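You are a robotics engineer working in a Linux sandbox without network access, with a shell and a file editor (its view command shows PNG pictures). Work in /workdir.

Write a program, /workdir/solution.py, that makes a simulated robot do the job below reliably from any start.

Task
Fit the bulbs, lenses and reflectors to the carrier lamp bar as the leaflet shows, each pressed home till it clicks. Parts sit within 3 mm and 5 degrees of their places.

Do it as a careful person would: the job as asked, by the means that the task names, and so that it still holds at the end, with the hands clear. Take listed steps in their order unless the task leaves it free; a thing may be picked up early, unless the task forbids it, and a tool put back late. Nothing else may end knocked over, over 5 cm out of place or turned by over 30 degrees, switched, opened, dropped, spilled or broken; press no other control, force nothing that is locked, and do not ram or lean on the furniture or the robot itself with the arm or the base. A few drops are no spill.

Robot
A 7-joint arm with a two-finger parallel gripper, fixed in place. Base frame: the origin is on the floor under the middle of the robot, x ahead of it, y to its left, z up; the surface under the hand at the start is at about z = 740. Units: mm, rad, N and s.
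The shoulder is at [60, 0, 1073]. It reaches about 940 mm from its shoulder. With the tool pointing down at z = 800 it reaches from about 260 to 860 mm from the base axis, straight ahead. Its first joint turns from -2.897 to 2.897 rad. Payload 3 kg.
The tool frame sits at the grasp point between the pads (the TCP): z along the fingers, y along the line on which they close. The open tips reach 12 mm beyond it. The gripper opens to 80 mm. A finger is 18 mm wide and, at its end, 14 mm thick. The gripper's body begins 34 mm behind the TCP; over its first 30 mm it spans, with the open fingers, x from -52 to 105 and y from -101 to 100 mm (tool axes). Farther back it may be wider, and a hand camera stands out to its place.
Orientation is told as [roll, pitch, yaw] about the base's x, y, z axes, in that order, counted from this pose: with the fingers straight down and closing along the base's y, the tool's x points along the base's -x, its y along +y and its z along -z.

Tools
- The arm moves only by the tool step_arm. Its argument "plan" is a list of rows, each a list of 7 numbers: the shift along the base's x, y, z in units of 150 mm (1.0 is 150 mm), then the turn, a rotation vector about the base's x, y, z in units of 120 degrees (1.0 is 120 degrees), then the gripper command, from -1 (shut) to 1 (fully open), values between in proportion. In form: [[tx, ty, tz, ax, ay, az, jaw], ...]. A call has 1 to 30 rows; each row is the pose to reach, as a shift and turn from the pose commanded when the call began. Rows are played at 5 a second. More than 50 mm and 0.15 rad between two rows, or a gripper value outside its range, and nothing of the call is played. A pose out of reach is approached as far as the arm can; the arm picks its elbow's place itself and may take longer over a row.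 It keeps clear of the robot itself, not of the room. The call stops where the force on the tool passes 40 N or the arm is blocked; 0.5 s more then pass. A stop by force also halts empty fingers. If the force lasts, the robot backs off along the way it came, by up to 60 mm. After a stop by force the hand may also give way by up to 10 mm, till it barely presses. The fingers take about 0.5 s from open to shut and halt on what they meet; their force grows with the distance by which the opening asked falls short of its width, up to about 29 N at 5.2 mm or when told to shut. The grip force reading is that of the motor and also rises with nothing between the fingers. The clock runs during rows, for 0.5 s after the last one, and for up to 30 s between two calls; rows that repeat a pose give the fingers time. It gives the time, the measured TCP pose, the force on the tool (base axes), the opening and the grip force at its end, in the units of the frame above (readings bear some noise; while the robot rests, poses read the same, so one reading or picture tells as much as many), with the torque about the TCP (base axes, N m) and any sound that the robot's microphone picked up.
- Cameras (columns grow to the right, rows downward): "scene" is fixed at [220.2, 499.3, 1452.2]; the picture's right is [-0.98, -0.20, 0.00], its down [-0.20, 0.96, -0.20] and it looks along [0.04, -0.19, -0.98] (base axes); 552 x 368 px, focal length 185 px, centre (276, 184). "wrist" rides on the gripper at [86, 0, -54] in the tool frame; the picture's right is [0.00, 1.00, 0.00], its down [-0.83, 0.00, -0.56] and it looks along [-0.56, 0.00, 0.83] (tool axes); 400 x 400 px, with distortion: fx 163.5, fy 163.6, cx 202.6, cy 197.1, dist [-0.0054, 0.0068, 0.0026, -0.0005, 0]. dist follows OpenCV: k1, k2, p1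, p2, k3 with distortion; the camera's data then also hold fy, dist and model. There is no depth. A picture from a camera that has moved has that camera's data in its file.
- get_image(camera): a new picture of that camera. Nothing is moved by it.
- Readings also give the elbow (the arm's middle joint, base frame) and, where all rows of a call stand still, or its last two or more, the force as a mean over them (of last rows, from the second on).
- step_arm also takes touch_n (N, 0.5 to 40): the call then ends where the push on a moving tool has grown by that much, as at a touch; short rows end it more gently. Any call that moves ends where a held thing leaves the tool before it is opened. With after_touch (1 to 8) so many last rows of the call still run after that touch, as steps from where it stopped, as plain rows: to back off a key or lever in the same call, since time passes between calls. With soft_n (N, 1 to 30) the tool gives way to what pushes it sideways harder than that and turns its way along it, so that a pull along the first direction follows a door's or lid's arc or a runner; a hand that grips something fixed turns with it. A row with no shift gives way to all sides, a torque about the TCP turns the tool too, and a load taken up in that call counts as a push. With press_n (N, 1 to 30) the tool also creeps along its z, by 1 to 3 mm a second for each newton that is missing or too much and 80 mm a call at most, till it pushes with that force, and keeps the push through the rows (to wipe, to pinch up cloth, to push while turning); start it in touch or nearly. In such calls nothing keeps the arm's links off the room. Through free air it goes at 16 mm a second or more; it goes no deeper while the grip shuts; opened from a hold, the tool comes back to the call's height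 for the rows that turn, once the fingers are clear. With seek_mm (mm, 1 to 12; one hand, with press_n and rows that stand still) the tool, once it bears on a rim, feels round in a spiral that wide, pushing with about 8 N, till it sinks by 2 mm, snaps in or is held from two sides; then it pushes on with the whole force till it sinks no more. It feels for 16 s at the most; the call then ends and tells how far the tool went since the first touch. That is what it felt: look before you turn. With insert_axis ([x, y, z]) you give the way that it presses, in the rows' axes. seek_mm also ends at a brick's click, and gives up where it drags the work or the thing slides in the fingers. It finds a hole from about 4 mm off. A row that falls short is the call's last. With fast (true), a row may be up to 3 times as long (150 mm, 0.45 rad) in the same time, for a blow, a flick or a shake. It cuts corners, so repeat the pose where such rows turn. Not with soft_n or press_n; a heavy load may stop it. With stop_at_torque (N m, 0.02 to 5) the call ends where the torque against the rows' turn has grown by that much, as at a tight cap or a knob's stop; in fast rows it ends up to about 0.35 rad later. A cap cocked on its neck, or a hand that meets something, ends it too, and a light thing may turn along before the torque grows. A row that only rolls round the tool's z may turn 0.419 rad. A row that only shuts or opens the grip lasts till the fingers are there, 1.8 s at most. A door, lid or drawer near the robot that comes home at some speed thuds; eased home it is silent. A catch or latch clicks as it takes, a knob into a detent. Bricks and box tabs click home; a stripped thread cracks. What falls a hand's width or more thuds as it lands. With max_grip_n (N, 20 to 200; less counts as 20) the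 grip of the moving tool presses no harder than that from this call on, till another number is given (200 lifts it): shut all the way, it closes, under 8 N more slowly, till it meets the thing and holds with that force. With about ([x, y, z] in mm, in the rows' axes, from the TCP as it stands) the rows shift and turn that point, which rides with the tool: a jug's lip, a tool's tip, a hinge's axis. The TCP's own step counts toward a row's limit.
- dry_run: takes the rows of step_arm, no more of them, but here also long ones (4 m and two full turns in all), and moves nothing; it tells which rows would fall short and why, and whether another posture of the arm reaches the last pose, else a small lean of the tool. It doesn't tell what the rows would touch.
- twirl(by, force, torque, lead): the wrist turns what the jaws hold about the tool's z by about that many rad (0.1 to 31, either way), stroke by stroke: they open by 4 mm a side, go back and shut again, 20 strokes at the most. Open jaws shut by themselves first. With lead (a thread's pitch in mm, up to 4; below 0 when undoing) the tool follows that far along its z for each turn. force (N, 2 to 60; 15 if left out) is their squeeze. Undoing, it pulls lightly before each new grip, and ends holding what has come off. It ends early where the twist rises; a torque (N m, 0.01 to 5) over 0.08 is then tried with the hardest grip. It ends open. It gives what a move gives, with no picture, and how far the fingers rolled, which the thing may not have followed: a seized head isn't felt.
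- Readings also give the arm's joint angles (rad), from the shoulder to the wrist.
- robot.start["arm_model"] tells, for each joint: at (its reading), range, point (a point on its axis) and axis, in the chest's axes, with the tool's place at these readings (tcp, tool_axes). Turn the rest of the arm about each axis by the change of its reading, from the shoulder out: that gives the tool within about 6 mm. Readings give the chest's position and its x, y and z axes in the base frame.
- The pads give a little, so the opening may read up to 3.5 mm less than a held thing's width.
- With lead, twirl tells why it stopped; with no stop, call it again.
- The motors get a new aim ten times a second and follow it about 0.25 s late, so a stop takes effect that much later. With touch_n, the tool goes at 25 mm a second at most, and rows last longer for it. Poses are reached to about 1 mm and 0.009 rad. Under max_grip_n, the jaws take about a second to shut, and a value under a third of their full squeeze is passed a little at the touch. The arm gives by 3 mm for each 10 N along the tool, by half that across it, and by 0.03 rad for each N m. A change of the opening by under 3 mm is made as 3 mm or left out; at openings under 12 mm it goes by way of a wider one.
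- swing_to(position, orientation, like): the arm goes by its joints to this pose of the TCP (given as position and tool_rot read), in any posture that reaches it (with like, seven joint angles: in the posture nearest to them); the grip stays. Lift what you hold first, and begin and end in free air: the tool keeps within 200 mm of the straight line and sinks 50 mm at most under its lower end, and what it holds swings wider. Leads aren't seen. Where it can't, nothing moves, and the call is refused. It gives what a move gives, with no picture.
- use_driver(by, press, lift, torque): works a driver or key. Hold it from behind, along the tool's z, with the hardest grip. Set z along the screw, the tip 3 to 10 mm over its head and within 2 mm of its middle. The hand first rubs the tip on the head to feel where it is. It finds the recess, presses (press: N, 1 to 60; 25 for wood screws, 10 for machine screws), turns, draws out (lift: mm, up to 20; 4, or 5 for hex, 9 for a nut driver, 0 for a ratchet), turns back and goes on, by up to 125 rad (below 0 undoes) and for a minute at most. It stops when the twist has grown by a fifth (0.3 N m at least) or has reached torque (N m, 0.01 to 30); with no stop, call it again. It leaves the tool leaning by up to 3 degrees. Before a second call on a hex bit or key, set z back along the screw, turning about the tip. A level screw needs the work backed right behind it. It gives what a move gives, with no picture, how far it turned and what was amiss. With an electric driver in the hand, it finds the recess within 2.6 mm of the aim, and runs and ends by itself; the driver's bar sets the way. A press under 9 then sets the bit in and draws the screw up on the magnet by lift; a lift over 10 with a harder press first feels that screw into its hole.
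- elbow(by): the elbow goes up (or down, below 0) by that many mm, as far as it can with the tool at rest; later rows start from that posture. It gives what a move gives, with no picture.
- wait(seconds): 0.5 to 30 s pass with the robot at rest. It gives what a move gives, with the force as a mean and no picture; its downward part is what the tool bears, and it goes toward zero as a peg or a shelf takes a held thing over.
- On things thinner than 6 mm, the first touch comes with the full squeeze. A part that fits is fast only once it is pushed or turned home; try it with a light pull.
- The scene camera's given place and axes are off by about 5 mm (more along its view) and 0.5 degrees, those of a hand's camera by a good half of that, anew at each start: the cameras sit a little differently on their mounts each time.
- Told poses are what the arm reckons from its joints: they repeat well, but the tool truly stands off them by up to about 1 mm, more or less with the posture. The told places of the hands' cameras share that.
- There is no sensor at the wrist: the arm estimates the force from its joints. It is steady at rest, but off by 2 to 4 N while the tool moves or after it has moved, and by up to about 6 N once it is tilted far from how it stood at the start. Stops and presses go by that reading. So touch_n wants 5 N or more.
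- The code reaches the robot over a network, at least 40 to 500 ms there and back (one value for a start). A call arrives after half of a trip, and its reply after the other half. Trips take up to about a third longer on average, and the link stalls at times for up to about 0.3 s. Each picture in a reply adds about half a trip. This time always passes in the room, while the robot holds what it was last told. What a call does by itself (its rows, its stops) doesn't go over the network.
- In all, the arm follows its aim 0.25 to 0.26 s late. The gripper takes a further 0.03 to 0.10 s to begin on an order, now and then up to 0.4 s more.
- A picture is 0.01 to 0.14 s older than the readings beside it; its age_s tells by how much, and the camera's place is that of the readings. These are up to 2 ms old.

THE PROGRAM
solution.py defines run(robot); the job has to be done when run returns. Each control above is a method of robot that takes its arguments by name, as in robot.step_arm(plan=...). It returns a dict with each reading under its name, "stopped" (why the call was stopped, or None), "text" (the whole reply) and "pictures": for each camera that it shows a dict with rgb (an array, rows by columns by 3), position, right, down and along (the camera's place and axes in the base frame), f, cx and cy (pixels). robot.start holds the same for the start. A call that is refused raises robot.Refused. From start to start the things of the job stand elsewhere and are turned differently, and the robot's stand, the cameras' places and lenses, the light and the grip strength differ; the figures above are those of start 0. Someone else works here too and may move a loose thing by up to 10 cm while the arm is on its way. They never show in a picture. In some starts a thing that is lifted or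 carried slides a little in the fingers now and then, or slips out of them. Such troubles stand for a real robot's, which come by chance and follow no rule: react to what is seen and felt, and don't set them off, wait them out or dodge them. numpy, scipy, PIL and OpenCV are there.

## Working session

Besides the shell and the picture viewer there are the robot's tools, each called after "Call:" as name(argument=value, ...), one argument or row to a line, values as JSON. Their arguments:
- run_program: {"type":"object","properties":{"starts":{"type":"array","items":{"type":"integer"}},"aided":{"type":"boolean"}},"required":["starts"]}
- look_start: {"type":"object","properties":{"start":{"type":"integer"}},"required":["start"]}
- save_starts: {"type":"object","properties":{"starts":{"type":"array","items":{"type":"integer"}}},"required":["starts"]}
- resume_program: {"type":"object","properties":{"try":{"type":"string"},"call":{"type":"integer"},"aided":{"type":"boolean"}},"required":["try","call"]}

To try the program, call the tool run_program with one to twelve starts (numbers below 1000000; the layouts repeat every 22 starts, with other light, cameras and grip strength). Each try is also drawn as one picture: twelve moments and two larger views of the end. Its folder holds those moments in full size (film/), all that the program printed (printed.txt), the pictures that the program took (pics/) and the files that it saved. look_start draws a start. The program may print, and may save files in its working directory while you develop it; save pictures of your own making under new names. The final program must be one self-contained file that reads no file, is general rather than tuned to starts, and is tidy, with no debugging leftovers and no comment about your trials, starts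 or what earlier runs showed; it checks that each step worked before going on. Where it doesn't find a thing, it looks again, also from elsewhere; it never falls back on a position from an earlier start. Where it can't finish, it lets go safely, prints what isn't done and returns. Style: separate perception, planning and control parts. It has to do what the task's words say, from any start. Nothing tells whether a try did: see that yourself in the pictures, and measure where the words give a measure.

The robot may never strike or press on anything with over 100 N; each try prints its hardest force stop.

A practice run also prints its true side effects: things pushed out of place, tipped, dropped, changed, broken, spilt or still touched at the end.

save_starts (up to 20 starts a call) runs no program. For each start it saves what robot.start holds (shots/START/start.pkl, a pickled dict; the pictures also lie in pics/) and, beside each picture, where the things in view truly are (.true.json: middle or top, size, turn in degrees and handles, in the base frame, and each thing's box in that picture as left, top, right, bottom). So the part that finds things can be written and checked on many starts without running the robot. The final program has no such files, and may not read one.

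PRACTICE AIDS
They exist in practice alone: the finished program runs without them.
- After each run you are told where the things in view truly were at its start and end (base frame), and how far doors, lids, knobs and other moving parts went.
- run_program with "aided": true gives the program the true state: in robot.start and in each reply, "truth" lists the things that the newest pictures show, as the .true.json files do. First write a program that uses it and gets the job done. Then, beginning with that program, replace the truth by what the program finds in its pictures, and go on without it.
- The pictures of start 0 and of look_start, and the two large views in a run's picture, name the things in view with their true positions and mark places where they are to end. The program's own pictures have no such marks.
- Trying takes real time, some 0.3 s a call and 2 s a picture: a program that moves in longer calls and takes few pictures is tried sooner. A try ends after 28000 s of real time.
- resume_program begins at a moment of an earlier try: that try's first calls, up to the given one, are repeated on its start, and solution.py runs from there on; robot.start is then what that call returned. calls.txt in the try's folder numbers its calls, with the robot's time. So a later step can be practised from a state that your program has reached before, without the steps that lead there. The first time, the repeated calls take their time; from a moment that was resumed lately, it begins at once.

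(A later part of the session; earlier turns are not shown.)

```bash
cd /workdir && cat src/d_control.py
```

```text
# ======================================================================================
# Control
# ======================================================================================

class Trouble(Exception):
    """A move did not go as planned."""


class Arm:
    """The robot's calls and its latest readings."""

    def __init__(self, robot):
        self.robot = robot
        self.opening = 80.0     # as asked
        self.clicks = 0
        self._read(robot.start)

    def _read(self, reply):
        facing = Rotation.from_euler("xyz", reply["tool_rot"]).as_matrix() @ FINGERS_DOWN
        self.pose = Pose(np.array(reply["position"], float), facing)
        self.joints = np.array(reply["joint angles"], float)
        self.force = np.array(reply["wrist_force"], float)
        self.width = float(reply["gripper_width"])
        self.stopped = reply.get("stopped")
        self.leant = "leant on" in reply.get("text", "")
        self.clicks += any(sound in str(reply.get("heard", "")) for sound in ("snap", "click"))
        return reply

    def shift(self, vector, rotation=np.zeros(3), step=30.0, rest=0, **options):
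        """Move along a straight line, with rest rows at its end."""
        count = max(1, int(np.ceil(max(np.linalg.norm(vector) / step, np.linalg.norm(rotation) / 0.12))))
        stride = np.r_[np.asarray(vector) / 150, np.asarray(rotation) / deg(120)] / count
        jaw = float(np.clip(self.opening / 40 - 1, -1, 1))
        while count > 0:
            rows = [[*(k * stride).tolist(), jaw] for k in range(1, min(count, 30 - rest) + 1)]
            count -= len(rows)
            self._read(self.robot.step_arm(plan=rows + rows[-1:] * (rest if count == 0 else 0), **options))
            if self.stopped:
                return

    def line(self, goal, **options):
        """Go straight to a pose; as the move is reckoned from the readings, it also trims a remaining error."""
        self.shift(goal.p - self.pose.p, turn_of(goal.R @ self.pose.R.T), **options)

    def swing(self, pose, posture):
        """Go by the joints; False if the robot refuses."""
        angles = Rotation.from_matrix(pose.R @ FINGERS_DOWN).as_euler("xyz")
        try:
            reply = self.robot.swing_to(position=pose.p.tolist(), orientation=angles.tolist(), like=posture.tolist())
        except self.robot.Refused:
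            return False
        self._read(reply)
        return True

    def jaws(self, opening):
        if opening != self.opening:
            self.opening = opening
            self.shift(np.zeros(3), rest=1)

    def picture(self):
        self._read(self.robot.wait(seconds=0.5))
        return View(self.robot.get_image(camera="wrist")["pictures"]["wrist"], self.pose, self.width)


class Hand:
    """Guarded moves and skills; each checks its outcome and raises Trouble if that is wrong."""

    FIRM = 34.0     # the hardest push on a part, N
    GIVE = 0.45     # how far the arm gives, mm per N
    EARLY = 0.8     # how far over a surface a light touch of the upright fingertips ends

    def __init__(self, arm, planner):
        self.arm, self.planner, self.scene = arm, planner, planner.scene
        self.load = None

    # ---- Moving about ----

    def check_load(self):
        """Make sure that the part is still held; else it is taken to lie somewhere under the hand."""
        if self.load is not None and not self.load.fills(self.arm.width):
            kind, spot, self.load = self.load.kind, self.arm.pose(self.load.pose.p), None
            self.scene.loose.append(Part(kind, self.scene.upright(kind, spot), doubt=FALLEN))
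            raise Trouble(f"the {kind.name} has slipped out of the fingers")

    def travel(self, reach):
        """Swing to the hover pose of a reach."""
        arm, kinematics = self.arm, self.planner.kinematics
        route = self.planner.route(arm.joints, reach.posture, max(arm.width, arm.opening), self.load)
        if route is None:
            raise Trouble("no free way for the arm")
        for posture in route:
            if not arm.swing(kinematics.pose(posture), posture):
                for between in np.linspace(arm.joints, posture, 5)[1:]:
                    if not arm.swing(kinematics.pose(between), between):
                        arm.line(kinematics.pose(between))
                    if arm.stopped:
                        break
            self.check_load()
            if arm.stopped or np.linalg.norm(arm.pose.p - kinematics.pose(posture).p) > 15:
                raise Trouble("the arm was held up on its way")

    def lower(self, goal, step=5.0, touch=7.0):
        """Go down to a pose until something bears the hand; gives the height that is left."""
        for _ in range(5):
            height = self.arm.pose.p[2]
            self.arm.line(goal, step=step, touch_n=touch)
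            self.check_load()
            if self.arm.leant:
                self.planner.arm_gap += 12
                raise Trouble("the arm has touched something")
            if not self.arm.stopped or height - self.arm.pose.p[2] < 0.5:
                break
        return float(self.arm.pose.p[2] - goal.p[2])

    def feel_down(self, pose, beyond, touch=5.0):
        """Creep down to a pose and a little beyond it; gives the height over the pose at which that ended."""
        return self.lower(pose.shifted(-beyond * UP), step=1.0, touch=touch) - beyond

    def lower_freely(self, goal):
        """Go down to a pose that should be clear, and settle there."""
        if self.lower(goal) > 2.5 or np.linalg.norm(self.arm.pose.p - goal.p) > 6:
            raise Trouble("the hand met something on its way down")
        self.settle(goal)

    def settle(self, goal):
        for _ in range(2):
            if np.linalg.norm(self.arm.pose.p - goal.p) > 0.6:
                self.arm.line(goal, rest=1)

    def rise(self):
        """Go straight up until the hand is free to travel."""
        skin = self.planner.hand_skin(self.arm.width, self.load)
        rise = self.planner.hover_over(self.arm.pose, skin).p - self.arm.pose.p
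        if rise[2] > 2:
            self.arm.shift(rise + 2 * UP, step=14.0)
        self.check_load()

    def look(self, reach):
        self.travel(reach)
        self.arm.jaws(80.0)
        return self.arm.picture().mount(self.scene.mount)

    # ---- Taking and laying down ----

    def approach(self, reach, part=None):
        """Go to the hover pose and set the fingers; a part is looked at once more, as it may have been moved."""
        self.travel(reach)
        self.arm.jaws(reach.opening)
        if part is not None and not part.upset and has_moved(self.arm.picture().mount(self.scene.mount), part):
            raise Trouble(f"the {part.kind.name} is not where it was")

    def take(self, part, grasp):
        """Grip a part and lift it."""
        arm, goal = self.arm, grasp.pose
        self.approach(grasp, part)
        part.doubt = NUDGED
        way_up = UP - goal.R[2, 1] * goal.R[:, 1]   # between the pads
        if abs(goal.R[2, 1]) > 0.05:
            self.lower_freely(goal.shifted((5 + 0.7 * part.kind.size[1]) * way_up))
        self.lower_freely(goal.shifted(4 * way_up))
        gap = goal.p[2] - finger_depth(goal.R, grasp.opening) - part.floor
        if gap < 3.5:
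            # The fingertips come close to the surface, so they feel for its true height first.
            goal = goal.shifted(np.clip(self.feel_down(goal.shifted(-gap * UP), 4.0), -3, 3) * UP)
        self.settle(goal)
        arm.jaws(0.0)
        if not grasp.load.fills(arm.width):
            raise Trouble(f"the {part.kind.name} is not between the fingers")
        self.load = replace(grasp.load, pose=grasp.load.pose.shifted((goal.p - arm.pose.p) @ arm.pose.R * [1, 0, 1]))
        self.scene.loose.remove(part)
        self.rise()

    def let_go(self, play):
        """Open the fingers by this much and go up."""
        self.arm.jaws(min(80.0, max(self.load.width, self.arm.width) + play))
        self.load = None
        self.rise()

    def lay(self, reach):
        """Lay the held part on the table; gives it as it should lie there."""
        self.travel(reach)
        self.lower(reach.pose.shifted(8 * UP))
        if self.feel_down(reach.pose, 10.0) < -8.5:
            raise Trouble("no table was felt under the part")
        part = Part(self.load.kind, reach.pose @ self.load.pose)
        self.scene.loose.append(part)
        self.let_go(Planner.RELEASE)
        return part

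    def touch(self, reach):
        """Set the shut fingertips on the surface under them; gives how much higher than expected it is."""
        self.lower(reach.pose.shifted(10 * UP))
        height = self.feel_down(reach.pose, 8.0)
        if abs(height) > 6.5:
            raise Trouble("the fingertips did not find the surface where it was seen")
        return height

    def drag(self, part, reach, shift):
        """Press lightly on a cover and draw it over the table."""
        self.approach(reach, part)
        part.doubt = NUDGED
        self.touch(reach)
        self.arm.shift(-7.0 * self.GIVE * UP)
        self.arm.shift(shift, step=5.0, touch_n=20.0)
        part.pose = part.pose.shifted((self.arm.pose.p - reach.pose.p) * [1, 1, 0])
        self.rise()

    # ---- Fitting ----

    def seek(self, width):
        """Feel round for the way in; True once the part has sunk or is held from the sides."""
        self.arm.shift(np.zeros(3), rest=2, press_n=14.0, seek_mm=width, insert_axis=[0.0, 0.0, -1.0])
        self.check_load()
        return "sank" in (self.arm.stopped or "")

    def push(self):
        """Push down, harder step by step, until it clicks or the push is firm; then take the push back."""
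        arm, clicks = self.arm, self.arm.clicks
        idle, aim = arm.force[2], arm.pose.p[2]
        for _ in range(16):
            missing = self.FIRM - (arm.force[2] - idle)
            if arm.clicks > clicks or missing < 2:
                break
            step = min(2.2, missing * self.GIVE)
            arm.shift(-step * UP, rest=1)
            aim = arm.pose.p[2] if arm.stopped else aim - step
        arm.shift(max(0.0, arm.pose.p[2] - aim - 1.0) * UP, rest=1)

    def insert(self, seat):
        """Set the held part on its place and press it home till it clicks."""
        arm, clicks = self.arm, self.arm.clicks
        self.lower(seat.shifted(18 * UP))
        self.settle(seat.shifted(18 * UP))
        entered = self.feel_down(seat, 4.0, touch=9.0) < 4.0 or arm.clicks > clicks or self.seek(4.0) or self.seek(7.0)
        if entered and arm.clicks == clicks:
            self.push()
        if arm.clicks == clicks:
            raise Trouble(f"the {self.load.kind.name} did not click, {arm.pose.p[2] - seat.p[2]:.1f} mm over its seat")
```

```bash
cd /workdir && cat src/e_job.py
```

```text
# ======================================================================================
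# The job
# ======================================================================================

def step_name(kind, side):
    return f"{'left' if side < 0 else 'right'} {kind.name}"


class Job:
    ATTEMPTS = 16   # rounds of looking and handling for each part

    def __init__(self, robot):
        self.start = robot.start
        self.setbacks = (Trouble, robot.Refused, ValueError, cv2.error)     # the last two from useless pictures
        self.arm, self.kinematics = Arm(robot), Kinematics(robot.start)
        self.scene = self.planner = self.hand = None
        self.station = None     # the view of the whole bar
        self.tracker = None
        self.current = None     # the part that is being worked on
        self.searches = 0       # how often the whole table was searched in vain

    # ---- Getting to know the table ----

    def find_bar(self, views):
        """The bar's rough pose, from these pictures or else from a look round."""
        arm = self.arm
        if views and (bar := spot_bar(views, TABLE_GUESS, 0.3)):
            return bar
        home, height = bearing(arm.pose.p - self.kinematics.shoulder), TABLE_GUESS + 340
        arm.shift((height - arm.pose.p[2]) * UP)
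        for azimuth in home + deg([0, 40, 80, -40, -80]):
            place = np.array([*(self.kinematics.shoulder + 450 * heading(azimuth))[:2], height])
            arm.swing(Pose(place, hand_axes(azimuth)), np.r_[azimuth, 0, 0, 2.2, 0, 1, 0])
            views.append(arm.picture())
            if bar := spot_bar(views, TABLE_GUESS, 0.3):
                return bar
        raise Trouble("the lamp bar is nowhere in sight")

    def facing_frame(self):
        """The bar's frame with y pointing away from the robot."""
        bar = self.scene.bar
        return bar if bar.R[:, 1] @ (bar.p - self.kinematics.shoulder) > 0 else Pose(bar.p, bar.R @ about_z(np.pi))

    def overviews(self):
        """Pictures from high over the near side of the table."""
        frame, shoulder, views = self.facing_frame(), self.kinematics.shoulder * [1, 1, 0], []
        for x in sorted((-360, -120, 120, 360), reverse=bool(frame.local(self.arm.pose.p)[0] > 0)):
            out = frame([x, -110, 0]) * [1, 1, 0] - shoulder
            options = []
            for radius, pitch in itertools.product((1.0, 0.92, 0.84), (4, 12)):
                R = hand_axes(frame.yaw + np.pi / 2 - x / 1440, deg(pitch))
                place = shoulder + out * radius * min(1, 640 / np.linalg.norm(out)) + (self.scene.table + 290) * UP
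                options.append((place + R @ CAMERA_AT, R, 30 * (1 - radius) + pitch / 4))
            reach = self.planner.view(options, self.arm.joints)
            if reach is not None:
                views.append(self.hand.look(reach))
        return views

    def bar_views(self):
        """Near pictures of the bar from very different sides, which also show how the camera sits on the hand."""
        frame, views = self.facing_frame(), []
        sense = np.sign(frame.local(self.arm.pose.p)[0]) or 1.0
        for x, swing, pitch, distance in ((200, 0, -28, 230), (120, -80, 5, 190), (0, 0, 30, 190),
                                          (-120, 80, 5, 190), (-200, 0, -28, 230)):
            reach = self.planner.view_at(frame([sense * x, 0, BAR_TOP]), frame.yaw + deg(90 + sense * swing),
                                         deg(pitch), distance, self.arm.joints)
            if reach is not None:
                views.append(self.hand.look(reach))
        return views

    def survey(self, first_views):
        """Find the bar, the leaflet, the blocks and the parts, and calibrate the hand's camera."""
        self.scene = scene = Scene(self.find_bar(first_views))
        self.station = self.tracker = None
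        self.planner = Planner(self.kinematics, scene)
        self.hand = Hand(self.arm, self.planner)
        scene.leaflet = self.facing_frame() @ flat_pose(0, 110, 0, 0), 450.0    # all that it may take up
        views = self.overviews()
        bar = spot_bar(views, scene.table, 0.35, scene.bar)
        if bar is None:
            raise Trouble("the lamp bar is not where it seemed to be")
        scene.bar, scene.mount, _ = fit_bar(views, right_way_round(views, bar), scene.mount)
        scene.leaflet = spot_leaflet(views, scene) or scene.leaflet
        views += self.bar_views()
        scene.bar, scene.mount, agreeing = fit_bar(views, scene.bar, scene.mount)
        if agreeing < 600:
            raise Trouble("the lamp bar could not be measured")
        if touch := self.planner.touching(scene.bar([0, 0, BAR_TOP]), self.arm.joints):
            self.hand.approach(touch)
            felt = scene.bar.shifted((self.hand.touch(touch) - Hand.EARLY) * UP)
            self.hand.rise()
            scene.bar, scene.mount, _ = fit_bar(views, felt, scene.mount, height_slack=0.02)
        views = [view.mount(scene.mount) for view in views]
        scene.leaflet = spot_leaflet(views, scene) or scene.leaflet
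        scene.blocks = spot_blocks(views, scene)
        scene.loose = merge_parts([part for view in views for part in spot_parts(view, scene)])
        self.check_bar()
        for part in [part for part in scene.loose if part.quality < SURE]:
            self.inspect(part)
        scene.spots = table_spots(scene)

    def check_bar(self):
        """Look at the whole bar, always from the same pose, and follow it if it has shifted; gives the view."""
        scene, frame = self.scene, self.facing_frame()
        self.station = self.station or self.planner.view_at(frame([0, 35, 0]), frame.yaw + np.pi / 2, deg(26), 340,
                                                            self.arm.joints)
        if self.station is None:
            raise Trouble("the lamp bar can't be looked at")
        view = self.hand.look(self.station)
        self.tracker = self.tracker or BarTracker(view, scene.bar)
        bar = self.tracker.follow(view, scene)
        if bar is None:
            raise Trouble("the lamp bar is not seen well")
        scene.bar = bar
        update_parts(view, scene)
        return view

    def look_down_on(self, point, height=165.0, unlike=None):
        reach = self.planner.view_from_above(point, self.arm.joints, height, unlike)
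        return reach and self.hand.look(reach)

    def examine(self, part):
        """The pose of a cover that may lie in any way, from a look all round; None if it isn't found."""
        scene, kind, spot = self.scene, part.kind, part.pose.p
        if view := self.look_down_on(spot, 260.0):
            known = list(scene.loose)
            update_parts(view, scene)
            scene.loose = [other for other in scene.loose if other in known or other.kind is not kind]
            near = [stray for stray in spot_strays(view, scene, kind) if flat_distance(stray, spot) < part.doubt]
            spot = min(near, key=lambda stray: flat_distance(stray, part.pose.p), default=spot)
        part.pose, part.upset = scene.upright(kind, spot), False
        views = [self.look_down_on(spot, 150.0 + kind.size[0])]
        views += map(self.hand.look, self.planner.views_round(spot, 130.0 + kind.size[0], self.arm.joints))
        return measure_cover([view for view in views if view], scene, part)

    def measure_upright(self, part):
        """Measure a part that stands on the table from just above, if need be from two sides; False if it doesn't."""
        view = None
        for height in (165.0, 185.0):
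            view = part in self.scene.loose and self.look_down_on(part.pose.p, height, view and view.hand)
            if not view:
                break
            aimed_at, part.quality, part.detail = part.pose.p, 0.0, 0.0
            update_parts(view, self.scene)
            if part.quality > SURE and (flat_distance(part.pose.p, aimed_at) < 15 or height > 165):
                break
        if part.quality > SURE and part.kind is AMBER_LENS and view:
            part.pose = ribs_across(view, part)
        return part.quality > SURE

    def inspect(self, part):
        """Bring what is known of a part up to date; False if it isn't there."""
        scene, pose = self.scene, None
        if part.doubt and part.kind in COVERS:
            pose = self.examine(part)
        part.doubt = 0.0
        if pose is not None:
            part.pose = scene.upright(part.kind, pose.p)
            if is_upset(part.kind, pose, scene.table) or not self.measure_upright(part):
                part.pose, part.upset = pose, True
        elif not part.upset and not self.measure_upright(part):
            scene.loose = [other for other in scene.loose if other is not part]
        return part in scene.loose

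    def search(self, kind):
        """Look over the table, beginning near the hand, until the loose parts of this kind are known."""
        scene, start = self.scene, self.arm.pose.p
        wanted = sum((kind, side) not in scene.fitted for side in (-1, 1))
        aside, height = ((0, 240.0), (90, 190.0), (45, 290.0))[self.searches % 3]
        spots = [scene.bar([x, y, 0]) for x in range(-450 - aside, 541, 180) for y in (-150, 150)]
        alike = [part for part in scene.loose if part.kind.colour == kind.colour and part.kind is not kind]
        for target in sorted(spots, key=lambda spot: flat_distance(spot, start)) + alike:
            known = [part for part in scene.loose if part.kind is kind]
            if len(known) >= wanted and any(part.failures < 2 for part in known):
                return
            if isinstance(target, Part):
                self.inspect(target)
            elif view := self.look_down_on(target, height):
                update_parts(view, scene)
                for spot in spot_strays(view, scene, kind)[:2] if self.searches and kind in COVERS else []:
                    scene.loose.append(Part(kind, scene.upright(kind, spot), doubt=NUDGED))
                    self.inspect(scene.loose[-1])
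        self.searches += 1

    # ---- Handling one part ----

    def choose_part(self, kind, side):
        """The loose part for this place: the one in hand so far, or the one that lies more to that side."""
        self.search(kind)
        parts = [part for part in self.scene.loose if part.kind is kind]
        if not parts:
            raise Trouble(f"no loose {kind.name} is in sight")
        return min(parts, key=lambda part: (part.failures // 2, not part.upset, part is not self.current,
                                            -side * self.scene.bar.local(part.pose.p)[0]))

    def move_part(self, part, ready=False, avoid=None, cramped=False):
        """Lay a part where it can be fitted from, or away from the place avoid; gives it, or None if that can't be."""
        planner, layings = self.planner, []

        def can_lay(grasp):
            layings.append(planner.laying(grasp.load, grasp.posture, part.pose.p, ready, avoid, (part,)))
            return layings[-1]

        grasp = planner.pick(part, planner.moving_grasps(part, cramped), self.arm.joints, accept=can_lay,
                             gap=1.2 if cramped else Planner.GAP, patience=6)
        if grasp is None:
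            return None
        self.hand.take(part, grasp)
        moved = self.hand.lay(layings[-1])
        moved.doubt = NUDGED if part.upset else 0.0
        return moved

    def clear_away(self, point, helps, keep):
        """Move a loose part near this place without which helps() holds; False if there is none."""
        near = [part for part in self.scene.loose if part is not keep and flat_distance(part.pose.p, point) < 220]
        near.sort(key=lambda part: flat_distance(part.pose.p, point))
        groups = [(part,) for part in near] + list(itertools.combinations(near[:4], 2)) + [tuple(near)]
        blockers = dict.fromkeys(part for group in groups if helps(group) for part in group)
        return any(not self.inspect(part) or self.move_part(part, avoid=point) for part in blockers)

    def make_ready(self, part, side):
        """Do one thing that brings a part nearer to being fitted, when it can't be as it lies."""
        planner, place = self.planner, self.scene.place(part.kind, side)

        def fits(without):
            return planner.fitting(planner.usual_grasp(part.kind).load, side, self.arm.joints, (part, *without))

        def grips(without):
            return planner.pick(part, planner.moving_grasps(part), self.arm.joints, without)

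        def drags(without):
            return planner.dragging(part, self.arm.joints, without)

        if not fits(()):
            if not self.clear_away(place.p, fits, part):
                raise Trouble(f"the hand has no room at the place of the {part.kind.name}")
        elif moved := self.move_part(part, ready=True) or self.move_part(part, ready=True, cramped=True):
            self.current = moved
        elif not grips(()) and self.clear_away(part.pose.p, grips, part):
            pass
        elif drag := drags(()):
            self.hand.drag(part, *drag)
        elif moved := self.move_part(part, cramped=True):
            self.current = moved
        elif not self.clear_away(part.pose.p, drags, part):
            raise Trouble(f"the hand has no room at the {part.kind.name}")

    def try_to_fit(self, kind, side):
        """One round: look at a part, then fit it or make it ready for that."""
        planner, hand = self.planner, self.hand
        self.current = part = self.choose_part(kind, side)
        if not self.inspect(part) or part.kind is not kind:
            return
        grasp = planner.pick_to_fit(part, side, self.arm.joints)
        if grasp is None:
            self.make_ready(part, side)
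            return
        hand.take(part, grasp)
        reach = planner.fitting(hand.load, side, self.arm.joints) or planner.fitting(grasp.load, side, grasp.posture)
        if reach is None:
            raise Trouble(f"the hand has no room at the place of the {kind.name}")
        hand.travel(reach)
        hand.insert(reach.pose)
        self.scene.fitted.append((kind, side))
        hand.let_go(8.0)
        self.confirm(kind, side)

    def confirm(self, kind, side):
        """See that a part has stayed in its place, looking more closely in doubt."""
        def shows(view):
            part = Part(kind, self.scene.place(kind, side))
            return not view or colour_share(view, part, ~view.free)[0] > 0.35

        if not shows(self.check_bar()) and not shows(self.look_down_on(self.scene.place(kind, side).p, 200.0)):
            self.scene.fitted.remove((kind, side))
            raise Trouble(f"the {kind.name} has not stayed in its place")

    def free_hand(self):
        """Raise the hand and lay down whatever it holds."""
        hand, planner = self.hand, self.planner
        if hand.load is None:
            self.arm.jaws(max(self.arm.opening, min(80.0, self.arm.width + 10)))
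        hand.rise()
        if hand.load is not None:
            start = hand.load, self.arm.joints, self.arm.pose.p
            reach = planner.laying(*start, ready=True) or planner.laying(*start)
            if reach is None:
                raise Trouble("there is no free spot on the table")
            self.current = hand.lay(reach)
            self.current.doubt = NUDGED

    def fit(self, kind, side):
        troubled = False
        for _ in range(self.ATTEMPTS):
            try:
                if troubled:
                    self.free_hand()
                for part in [part for part in self.scene.loose if part.doubt]:
                    self.inspect(part)
                if troubled:
                    self.check_bar()
                troubled = False
                if (kind, side) not in self.scene.fitted:
                    self.try_to_fit(kind, side)
                if (kind, side) in self.scene.fitted:
                    return
            except self.setbacks as trouble:
                print(f"{step_name(kind, side)}: {trouble}")
                troubled = True
                if self.current is not None:
                    self.current.failures += 1
        raise Trouble(f"the {step_name(kind, side)} could not be fitted")

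    def work(self):
        pictures = self.start["pictures"]
        try:
            self.survey([View(pictures["scene"]), View(pictures["wrist"], self.arm.pose, self.arm.width)])
        except self.setbacks as trouble:
            print(f"Looking again: {trouble}")
            self.withdraw()
            self.survey([])
        for kind, side in STEPS:
            self.fit(kind, side)

    def withdraw(self):
        """Leave the hand empty and clear of the work, as far as that can be done."""
        for _ in range(3 if self.hand else 0):
            try:
                self.free_hand()
                return
            except self.setbacks as trouble:
                print(f"While letting go: {trouble}")


def run(robot):
    job = Job(robot)
    try:
        job.work()
    except Exception as trouble:
        print(f"Stopped: {trouble}.")
        job.withdraw()
    open_steps = [step_name(*step) for step in STEPS if job.scene is None or step not in job.scene.fitted]
    print("Not done: " + ", ".join(open_steps) if open_steps else "All parts are fitted and clicked home.")
```

```bash
cd /workdir && cat src/a_model.py
```

```text
"""Fit the bulbs, lenses and reflectors to the carrier lamp bar.

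The file has five parts: geometry and models, perception, planning, control and the job.
Units are mm, rad and N; places are in the robot's base frame unless a name says otherwise.
"""
import itertools
from dataclasses import dataclass, field, replace

import cv2
import numpy as np
from scipy.ndimage import map_coordinates
from scipy.spatial.transform import Rotation

# ======================================================================================
# Geometry and models
# ======================================================================================

UP = np.array([0.0, 0.0, 1.0])
FINGERS_DOWN = np.diag([-1.0, 1.0, -1.0])
CUBE_TURNS = Rotation.create_group("O").as_matrix().round()
TABLE_GUESS = 740.0
deg = np.radians


def turn(vector):
    return Rotation.from_rotvec(vector).as_matrix()


def turn_of(matrix):
    return Rotation.from_matrix(matrix).as_rotvec()


def about_x(angle):
    return turn([angle, 0.0, 0.0])


def about_y(angle):
    return turn([0.0, angle, 0.0])


def about_z(angle):
    return turn([0.0, 0.0, angle])


def heading(angle):
    return np.array([np.cos(angle), np.sin(angle), 0.0])


def bearing(vector):
    return float(np.arctan2(vector[1], vector[0]))


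def wrap(angle, period=2 * np.pi):
    return (angle + period / 2) % period - period / 2


def ramp(value, low, high):
    return np.clip((value - low) / (high - low), 0.0, 1.0)


def flat_distance(a, b):
    return float(np.hypot(a[0] - b[0], a[1] - b[1]))


def hand_axes(yaw, pitch=0.0, roll=0.0):
    """Tool axes; a positive pitch lifts the camera and points the fingers against the yaw."""
    return about_z(yaw) @ about_x(roll) @ about_y(pitch) @ FINGERS_DOWN


@dataclass(frozen=True, eq=False)
class Pose:
    p: np.ndarray
    R: np.ndarray

    def __call__(self, points):
        return np.asarray(points, float) @ self.R.T + self.p

    def __matmul__(self, other):
        return Pose(self(other.p), self.R @ other.R)

    def inverse(self):
        return Pose(-self.R.T @ self.p, self.R.T)

    def local(self, points):
        return (np.asarray(points, float) - self.p) @ self.R

    def shifted(self, vector):
        return Pose(self.p + vector, self.R)

    @property
    def yaw(self):
        return bearing(self.R[:, 0])


def flat_pose(x, y, z, yaw):
    return Pose(np.array([x, y, z], float), about_z(yaw))


def box_corners(low, high):
    return np.array(list(itertools.product(*zip(low, high))), float)


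def ring(radius, count=16):
    angles = np.arange(count) * 2 * np.pi / count
    return radius * np.c_[np.cos(angles), np.sin(angles)]


def lathe(profile, axis):
    """Corners of a body of revolution, from (place along the axis, radius) pairs."""
    return np.vstack([np.insert(ring(radius), axis, at, axis=1) for at, radius in profile])


def cover(length, width, height, edge=2.0):
    """Corners of a lens: a box with bevelled upper and upright edges."""
    x, y, z = length / 2, width / 2, height / 2
    return np.vstack([box_corners((-x, edge - y, -z), (x, y - edge, z - edge)),
                      box_corners((edge - x, -y, -z), (x - edge, y, z - edge)),
                      box_corners((edge - x, edge - y, z), (x - edge, y - edge, z))])


@dataclass(frozen=True, eq=False)
class Kind:
    """A kind of part. Its frame lies in its middle; a bulb's x runs from stem to glass."""
    name: str
    family: str
    colour: str
    size: tuple
    station: float          # distance of its place from the middle of the bar
    seat: float             # height of its middle over the table, once fitted
    shell: np.ndarray       # corners of the coloured piece
    cap: tuple = ()         # corners of the dark or metal pieces

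    def depth(self, facing):
        """How far its lowest point lies under its middle, when it is turned like this."""
        if self.family == "reflector":
            return float(-(REFLECTOR_BODY @ facing[2]).min())
        return float(abs(facing[2]) @ self.size / 2)

    def lies(self):
        """The ways in which a cover may rest on the table, each turned so that the pads can close on it along y."""
        if self.family == "reflector":
            return [about_y(deg(tip)) @ about_z(deg(spin)) for tip in range(0, 360, 90) for spin in range(0, 360, 15)]
        return [R for R in CUBE_TURNS if abs(R[1]) @ self.size < 80]

    def turns_needed(self, facing):
        """How many quarter turns by the hand bring it upright, from the face on which it would settle."""
        axis = abs(facing[2]).argmax()
        if axis == 2:
            return 0 if facing[2, 2] > 0 else 2
        return 1 if self.size[1 - axis] < 80 else 2


def bulb(name, colour, length, width, station):
    tip, radius = -length / 2, width / 2
    glass = lathe([(tip + 13, 6), (tip + 13 + 0.35 * radius, radius), (-tip - 0.65 * radius, radius),
                   (-tip - 0.15 * radius, 0.6 * radius), (-tip, 0.2 * radius)], 0)
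    cap = lathe([(tip + 8, 6.5), (tip + 13, 6.5)], 0), lathe([(tip, 4), (tip + 8, 4.3)], 0)
    return Kind(name, "bulb", colour, (length, width, width), station, 30 + length / 2, glass, cap)


AMBER_BULB = bulb("amber bulb", "amber", 38, 19, 255)
LARGE_BULB = bulb("large bulb", "white", 38, 19, 196)
SMALL_BULB = bulb("small bulb", "white", 30, 14, 152)
AMBER_LENS = Kind("amber lens", "lens", "amber", (54, 54, 50), 255, 49, cover(54, 54, 50))
RED_LENS = Kind("red lens", "lens", "red", (92, 54, 50), 174, 49, cover(92, 54, 50))
REFLECTOR = Kind("reflector", "reflector", "red", (52, 52, 12), 96, 30, lathe([(4.5, 24), (6, 20)], 2))
REFLECTOR_BODY = lathe([(-6, 26), (4.5, 26), (6, 20)], 2)
BULBS = (AMBER_BULB, LARGE_BULB, SMALL_BULB)
COVERS = (AMBER_LENS, RED_LENS, REFLECTOR)
KINDS = BULBS + COVERS

# The leaflet's steps: bulbs on the left, bulbs on the right, covers on the left, covers on the right.
STEPS = [(kind, side) for group in (BULBS, COVERS) for side in (-1, 1) for kind in group]

# The bar's frame lies on the table under its middle: x from left to right, y away from its lettering.
BAR_HALF = (290.0, 42.0)
BAR_TOP, PLATE_TOP, SOCKET_TOP = 24.0, 30.0, 38.0
PRINT_RISE = 0.5            # the edges that show lie this much over those heights
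LABEL_HALF = (65.26, 25.2)
PLATES = ((232.4, 278.0), (132.3, 215.8))
PLATE_HALF_WIDTH = 23.2
SOCKET_RADIUS = 8.5
BULB_GRIP = 55.8            # the least height at which a fitted bulb is held, for the fingers to clear its socket
BLOCK_SIZE, BLOCK_PITCH = (136.0, 40.0, 14.0), 44.0
LEAFLET_HALF_WIDTH, LEAFLET_HEIGHT, LEAFLET_LEAN, LEAFLET_DEPTH = 210.0, 265.0, 134.0, 193.0

# The hand in the tool frame.
CAMERA_AT = np.array([86.0, 0.0, -54.0])
CAMERA_ALONG = np.array([-0.5625, 0.0, 0.8268])
FINGER_TIP, FINGER_HALF_WIDTH = 11.5, 9.0
BODY_BOXES = (((-24, -102, -100), (24, 102, -34)), ((-32, -50, -100), (32, 50, -42)),
              ((-53, -30, -88), (-24, 30, -46)), ((32, -20, -100), (66, 20, -72)),
              ((66, -24, -92), (96, 24, -49)), ((96, -24, -92), (106, 24, -58)))

# Balls that enclose the wrist: (distance behind the TCP, radius).
WRIST_BALLS = ((130, 50), (180, 55), (240, 58))
# Balls that enclose the forearm, which bulges to one side: (back from the wrist, out along its bending axis, radius).
FOREARM_BALLS = ((0, 0, 64), (0, 45, 60), (0, 85, 62), (70, 80, 56), (140, 65, 56), (200, 35, 64), (260, 0, 68),
                 (330, 0, 80))


def finger_boxes(opening):
    """Boxes (low, high) that enclose both fingers, in the tool frame."""
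    gap, x = opening / 2, FINGER_HALF_WIDTH
    pieces = ((0, 14.5, -5, FINGER_TIP), (8, 19, -11, -5), (10, 23, -16, -11), (10, 27, -34, -16))
    return [((-x, min(s * (gap + a), s * (gap + b)), z0), (x, max(s * (gap + a), s * (gap + b)), z1))
            for s in (-1, 1) for a, b, z0, z1 in pieces]


class Solid:
    """A convex body: the places that lie behind all of its faces."""

    def __init__(self, pose, normals, offsets, radius):
        self.normals = np.asarray(normals, float) @ pose.R.T
        self.offsets = np.asarray(offsets, float) + self.normals @ pose.p
        self.middle, self.radius = pose.p, radius

    @classmethod
    def box(cls, pose, half):
        return cls(pose, np.vstack([np.eye(3), -np.eye(3)]), np.tile(half, 2), float(np.linalg.norm(half)))

    def distance(self, points):
        """At most the true distance, and below 0 inside."""
        return (points @ self.normals.T - self.offsets).max(-1)


NUDGED, FALLEN = 60.0, 230.0    # how far a part may stray


@dataclass(eq=False)
class Part:
    kind: Kind
    pose: Pose
    quality: float = 0.0    # how well the model matches the picture, 0 to 1
    detail: float = 0.0     # pixels per mm of that picture
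    failures: int = 0       # how often handling it went wrong
    upset: bool = False     # it is tipped over, leans or lies on something
    doubt: float = 0.0      # after a fall or a push it may lie in any way, and this far off its pose

    @property
    def merit(self):
        return self.quality + 0.25 * min(self.detail, 1.2)

    @property
    def floor(self):
        """The height of what it lies on."""
        return float(self.pose.p[2] - self.kind.depth(self.pose.R))

    @property
    def has_flat_top(self):
        """Whether it is a cover with a closed, flat face on top."""
        up = self.pose.R[2]
        if self.kind.family == "lens":
            return abs(up).max() > 0.99 and up[2] > -0.5
        return self.kind.family == "reflector" and abs(up[2]) > 0.99

    def solid(self):
        half = np.array(self.kind.size) / 2
        if self.doubt:
            return Solid.box(Pose(self.pose.p, np.eye(3)), half.max() + np.array([8, 8, 30]))
        if self.kind.family != "reflector":
            return Solid.box(self.pose, half)
        normals = np.vstack([np.c_[ring(1.0, 12), np.zeros(12)], UP, -UP])
        return Solid(self.pose, normals, [half[0]] * 12 + [half[2]] * 2, half[0] + 2)


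class Scene:
    """What is known of the table and the things on it."""

    def __init__(self, bar):
        self.bar = bar
        self.mount = np.zeros(6)    # mounting error of the hand's camera
        self.leaflet = None         # (pose at the middle of its front edge, half width)
        self.blocks = []
        self.loose = []
        self.fitted = []            # (kind, side) of the places that are filled
        self.spots = None           # places on the table where a part may be laid

    @property
    def table(self):
        return float(self.bar.p[2])

    def place(self, kind, side, bar=None):
        """The pose in which a part sits on the bar."""
        upright = about_y(-np.pi / 2) if kind.family == "bulb" else np.eye(3)
        return (bar or self.bar) @ Pose(np.array([side * kind.station, 0.0, kind.seat]), upright)

    def upright(self, kind, spot):
        """A pose in which a part stands on the table at this spot."""
        return flat_pose(*spot[:2], self.table + kind.size[2] / 2, 0.0)

    def bar_solids(self):
        def block(x, half_x, half_y, top):
            return Solid.box(self.bar @ flat_pose(x, 0, top / 2, 0), (half_x, half_y, top / 2))
        solids = [block(0, *BAR_HALF, BAR_TOP)]
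        for side in (-1, 1):
            solids += [block(side * 205, 73, PLATE_HALF_WIDTH, PLATE_TOP), block(side * 204, 60, 8.5, SOCKET_TOP),
                       block(side * REFLECTOR.station, 4.5, 4.5, 31.5)]
        return solids

    def fitted_solids(self, bar=None):
        return [Part(kind, self.place(kind, side, bar)).solid() for kind, side in self.fitted]

    def upset_solids(self):
        return [part.solid() for part in self.loose if part.upset]

    def leaflet_solids(self):
        if self.leaflet is None:
            return []
        pose, half = self.leaflet
        front = np.array([0, -LEAFLET_HEIGHT, LEAFLET_LEAN]) / np.hypot(LEAFLET_HEIGHT, LEAFLET_LEAN)
        return [Solid(pose, [front, (1, 0, 0), (-1, 0, 0), (0, 1, 0), UP, -UP],
                      [0, half, half, LEAFLET_DEPTH, LEAFLET_HEIGHT, 0], half + 180)]

    def block_solids(self):
        return [Solid.box(pose, np.array(BLOCK_SIZE) / 2) for pose in self.blocks]

    def solids(self, without=()):
        loose = [part.solid() for part in self.loose if part not in without]
        return self.bar_solids() + self.fitted_solids() + self.leaflet_solids() + self.block_solids() + loose
```

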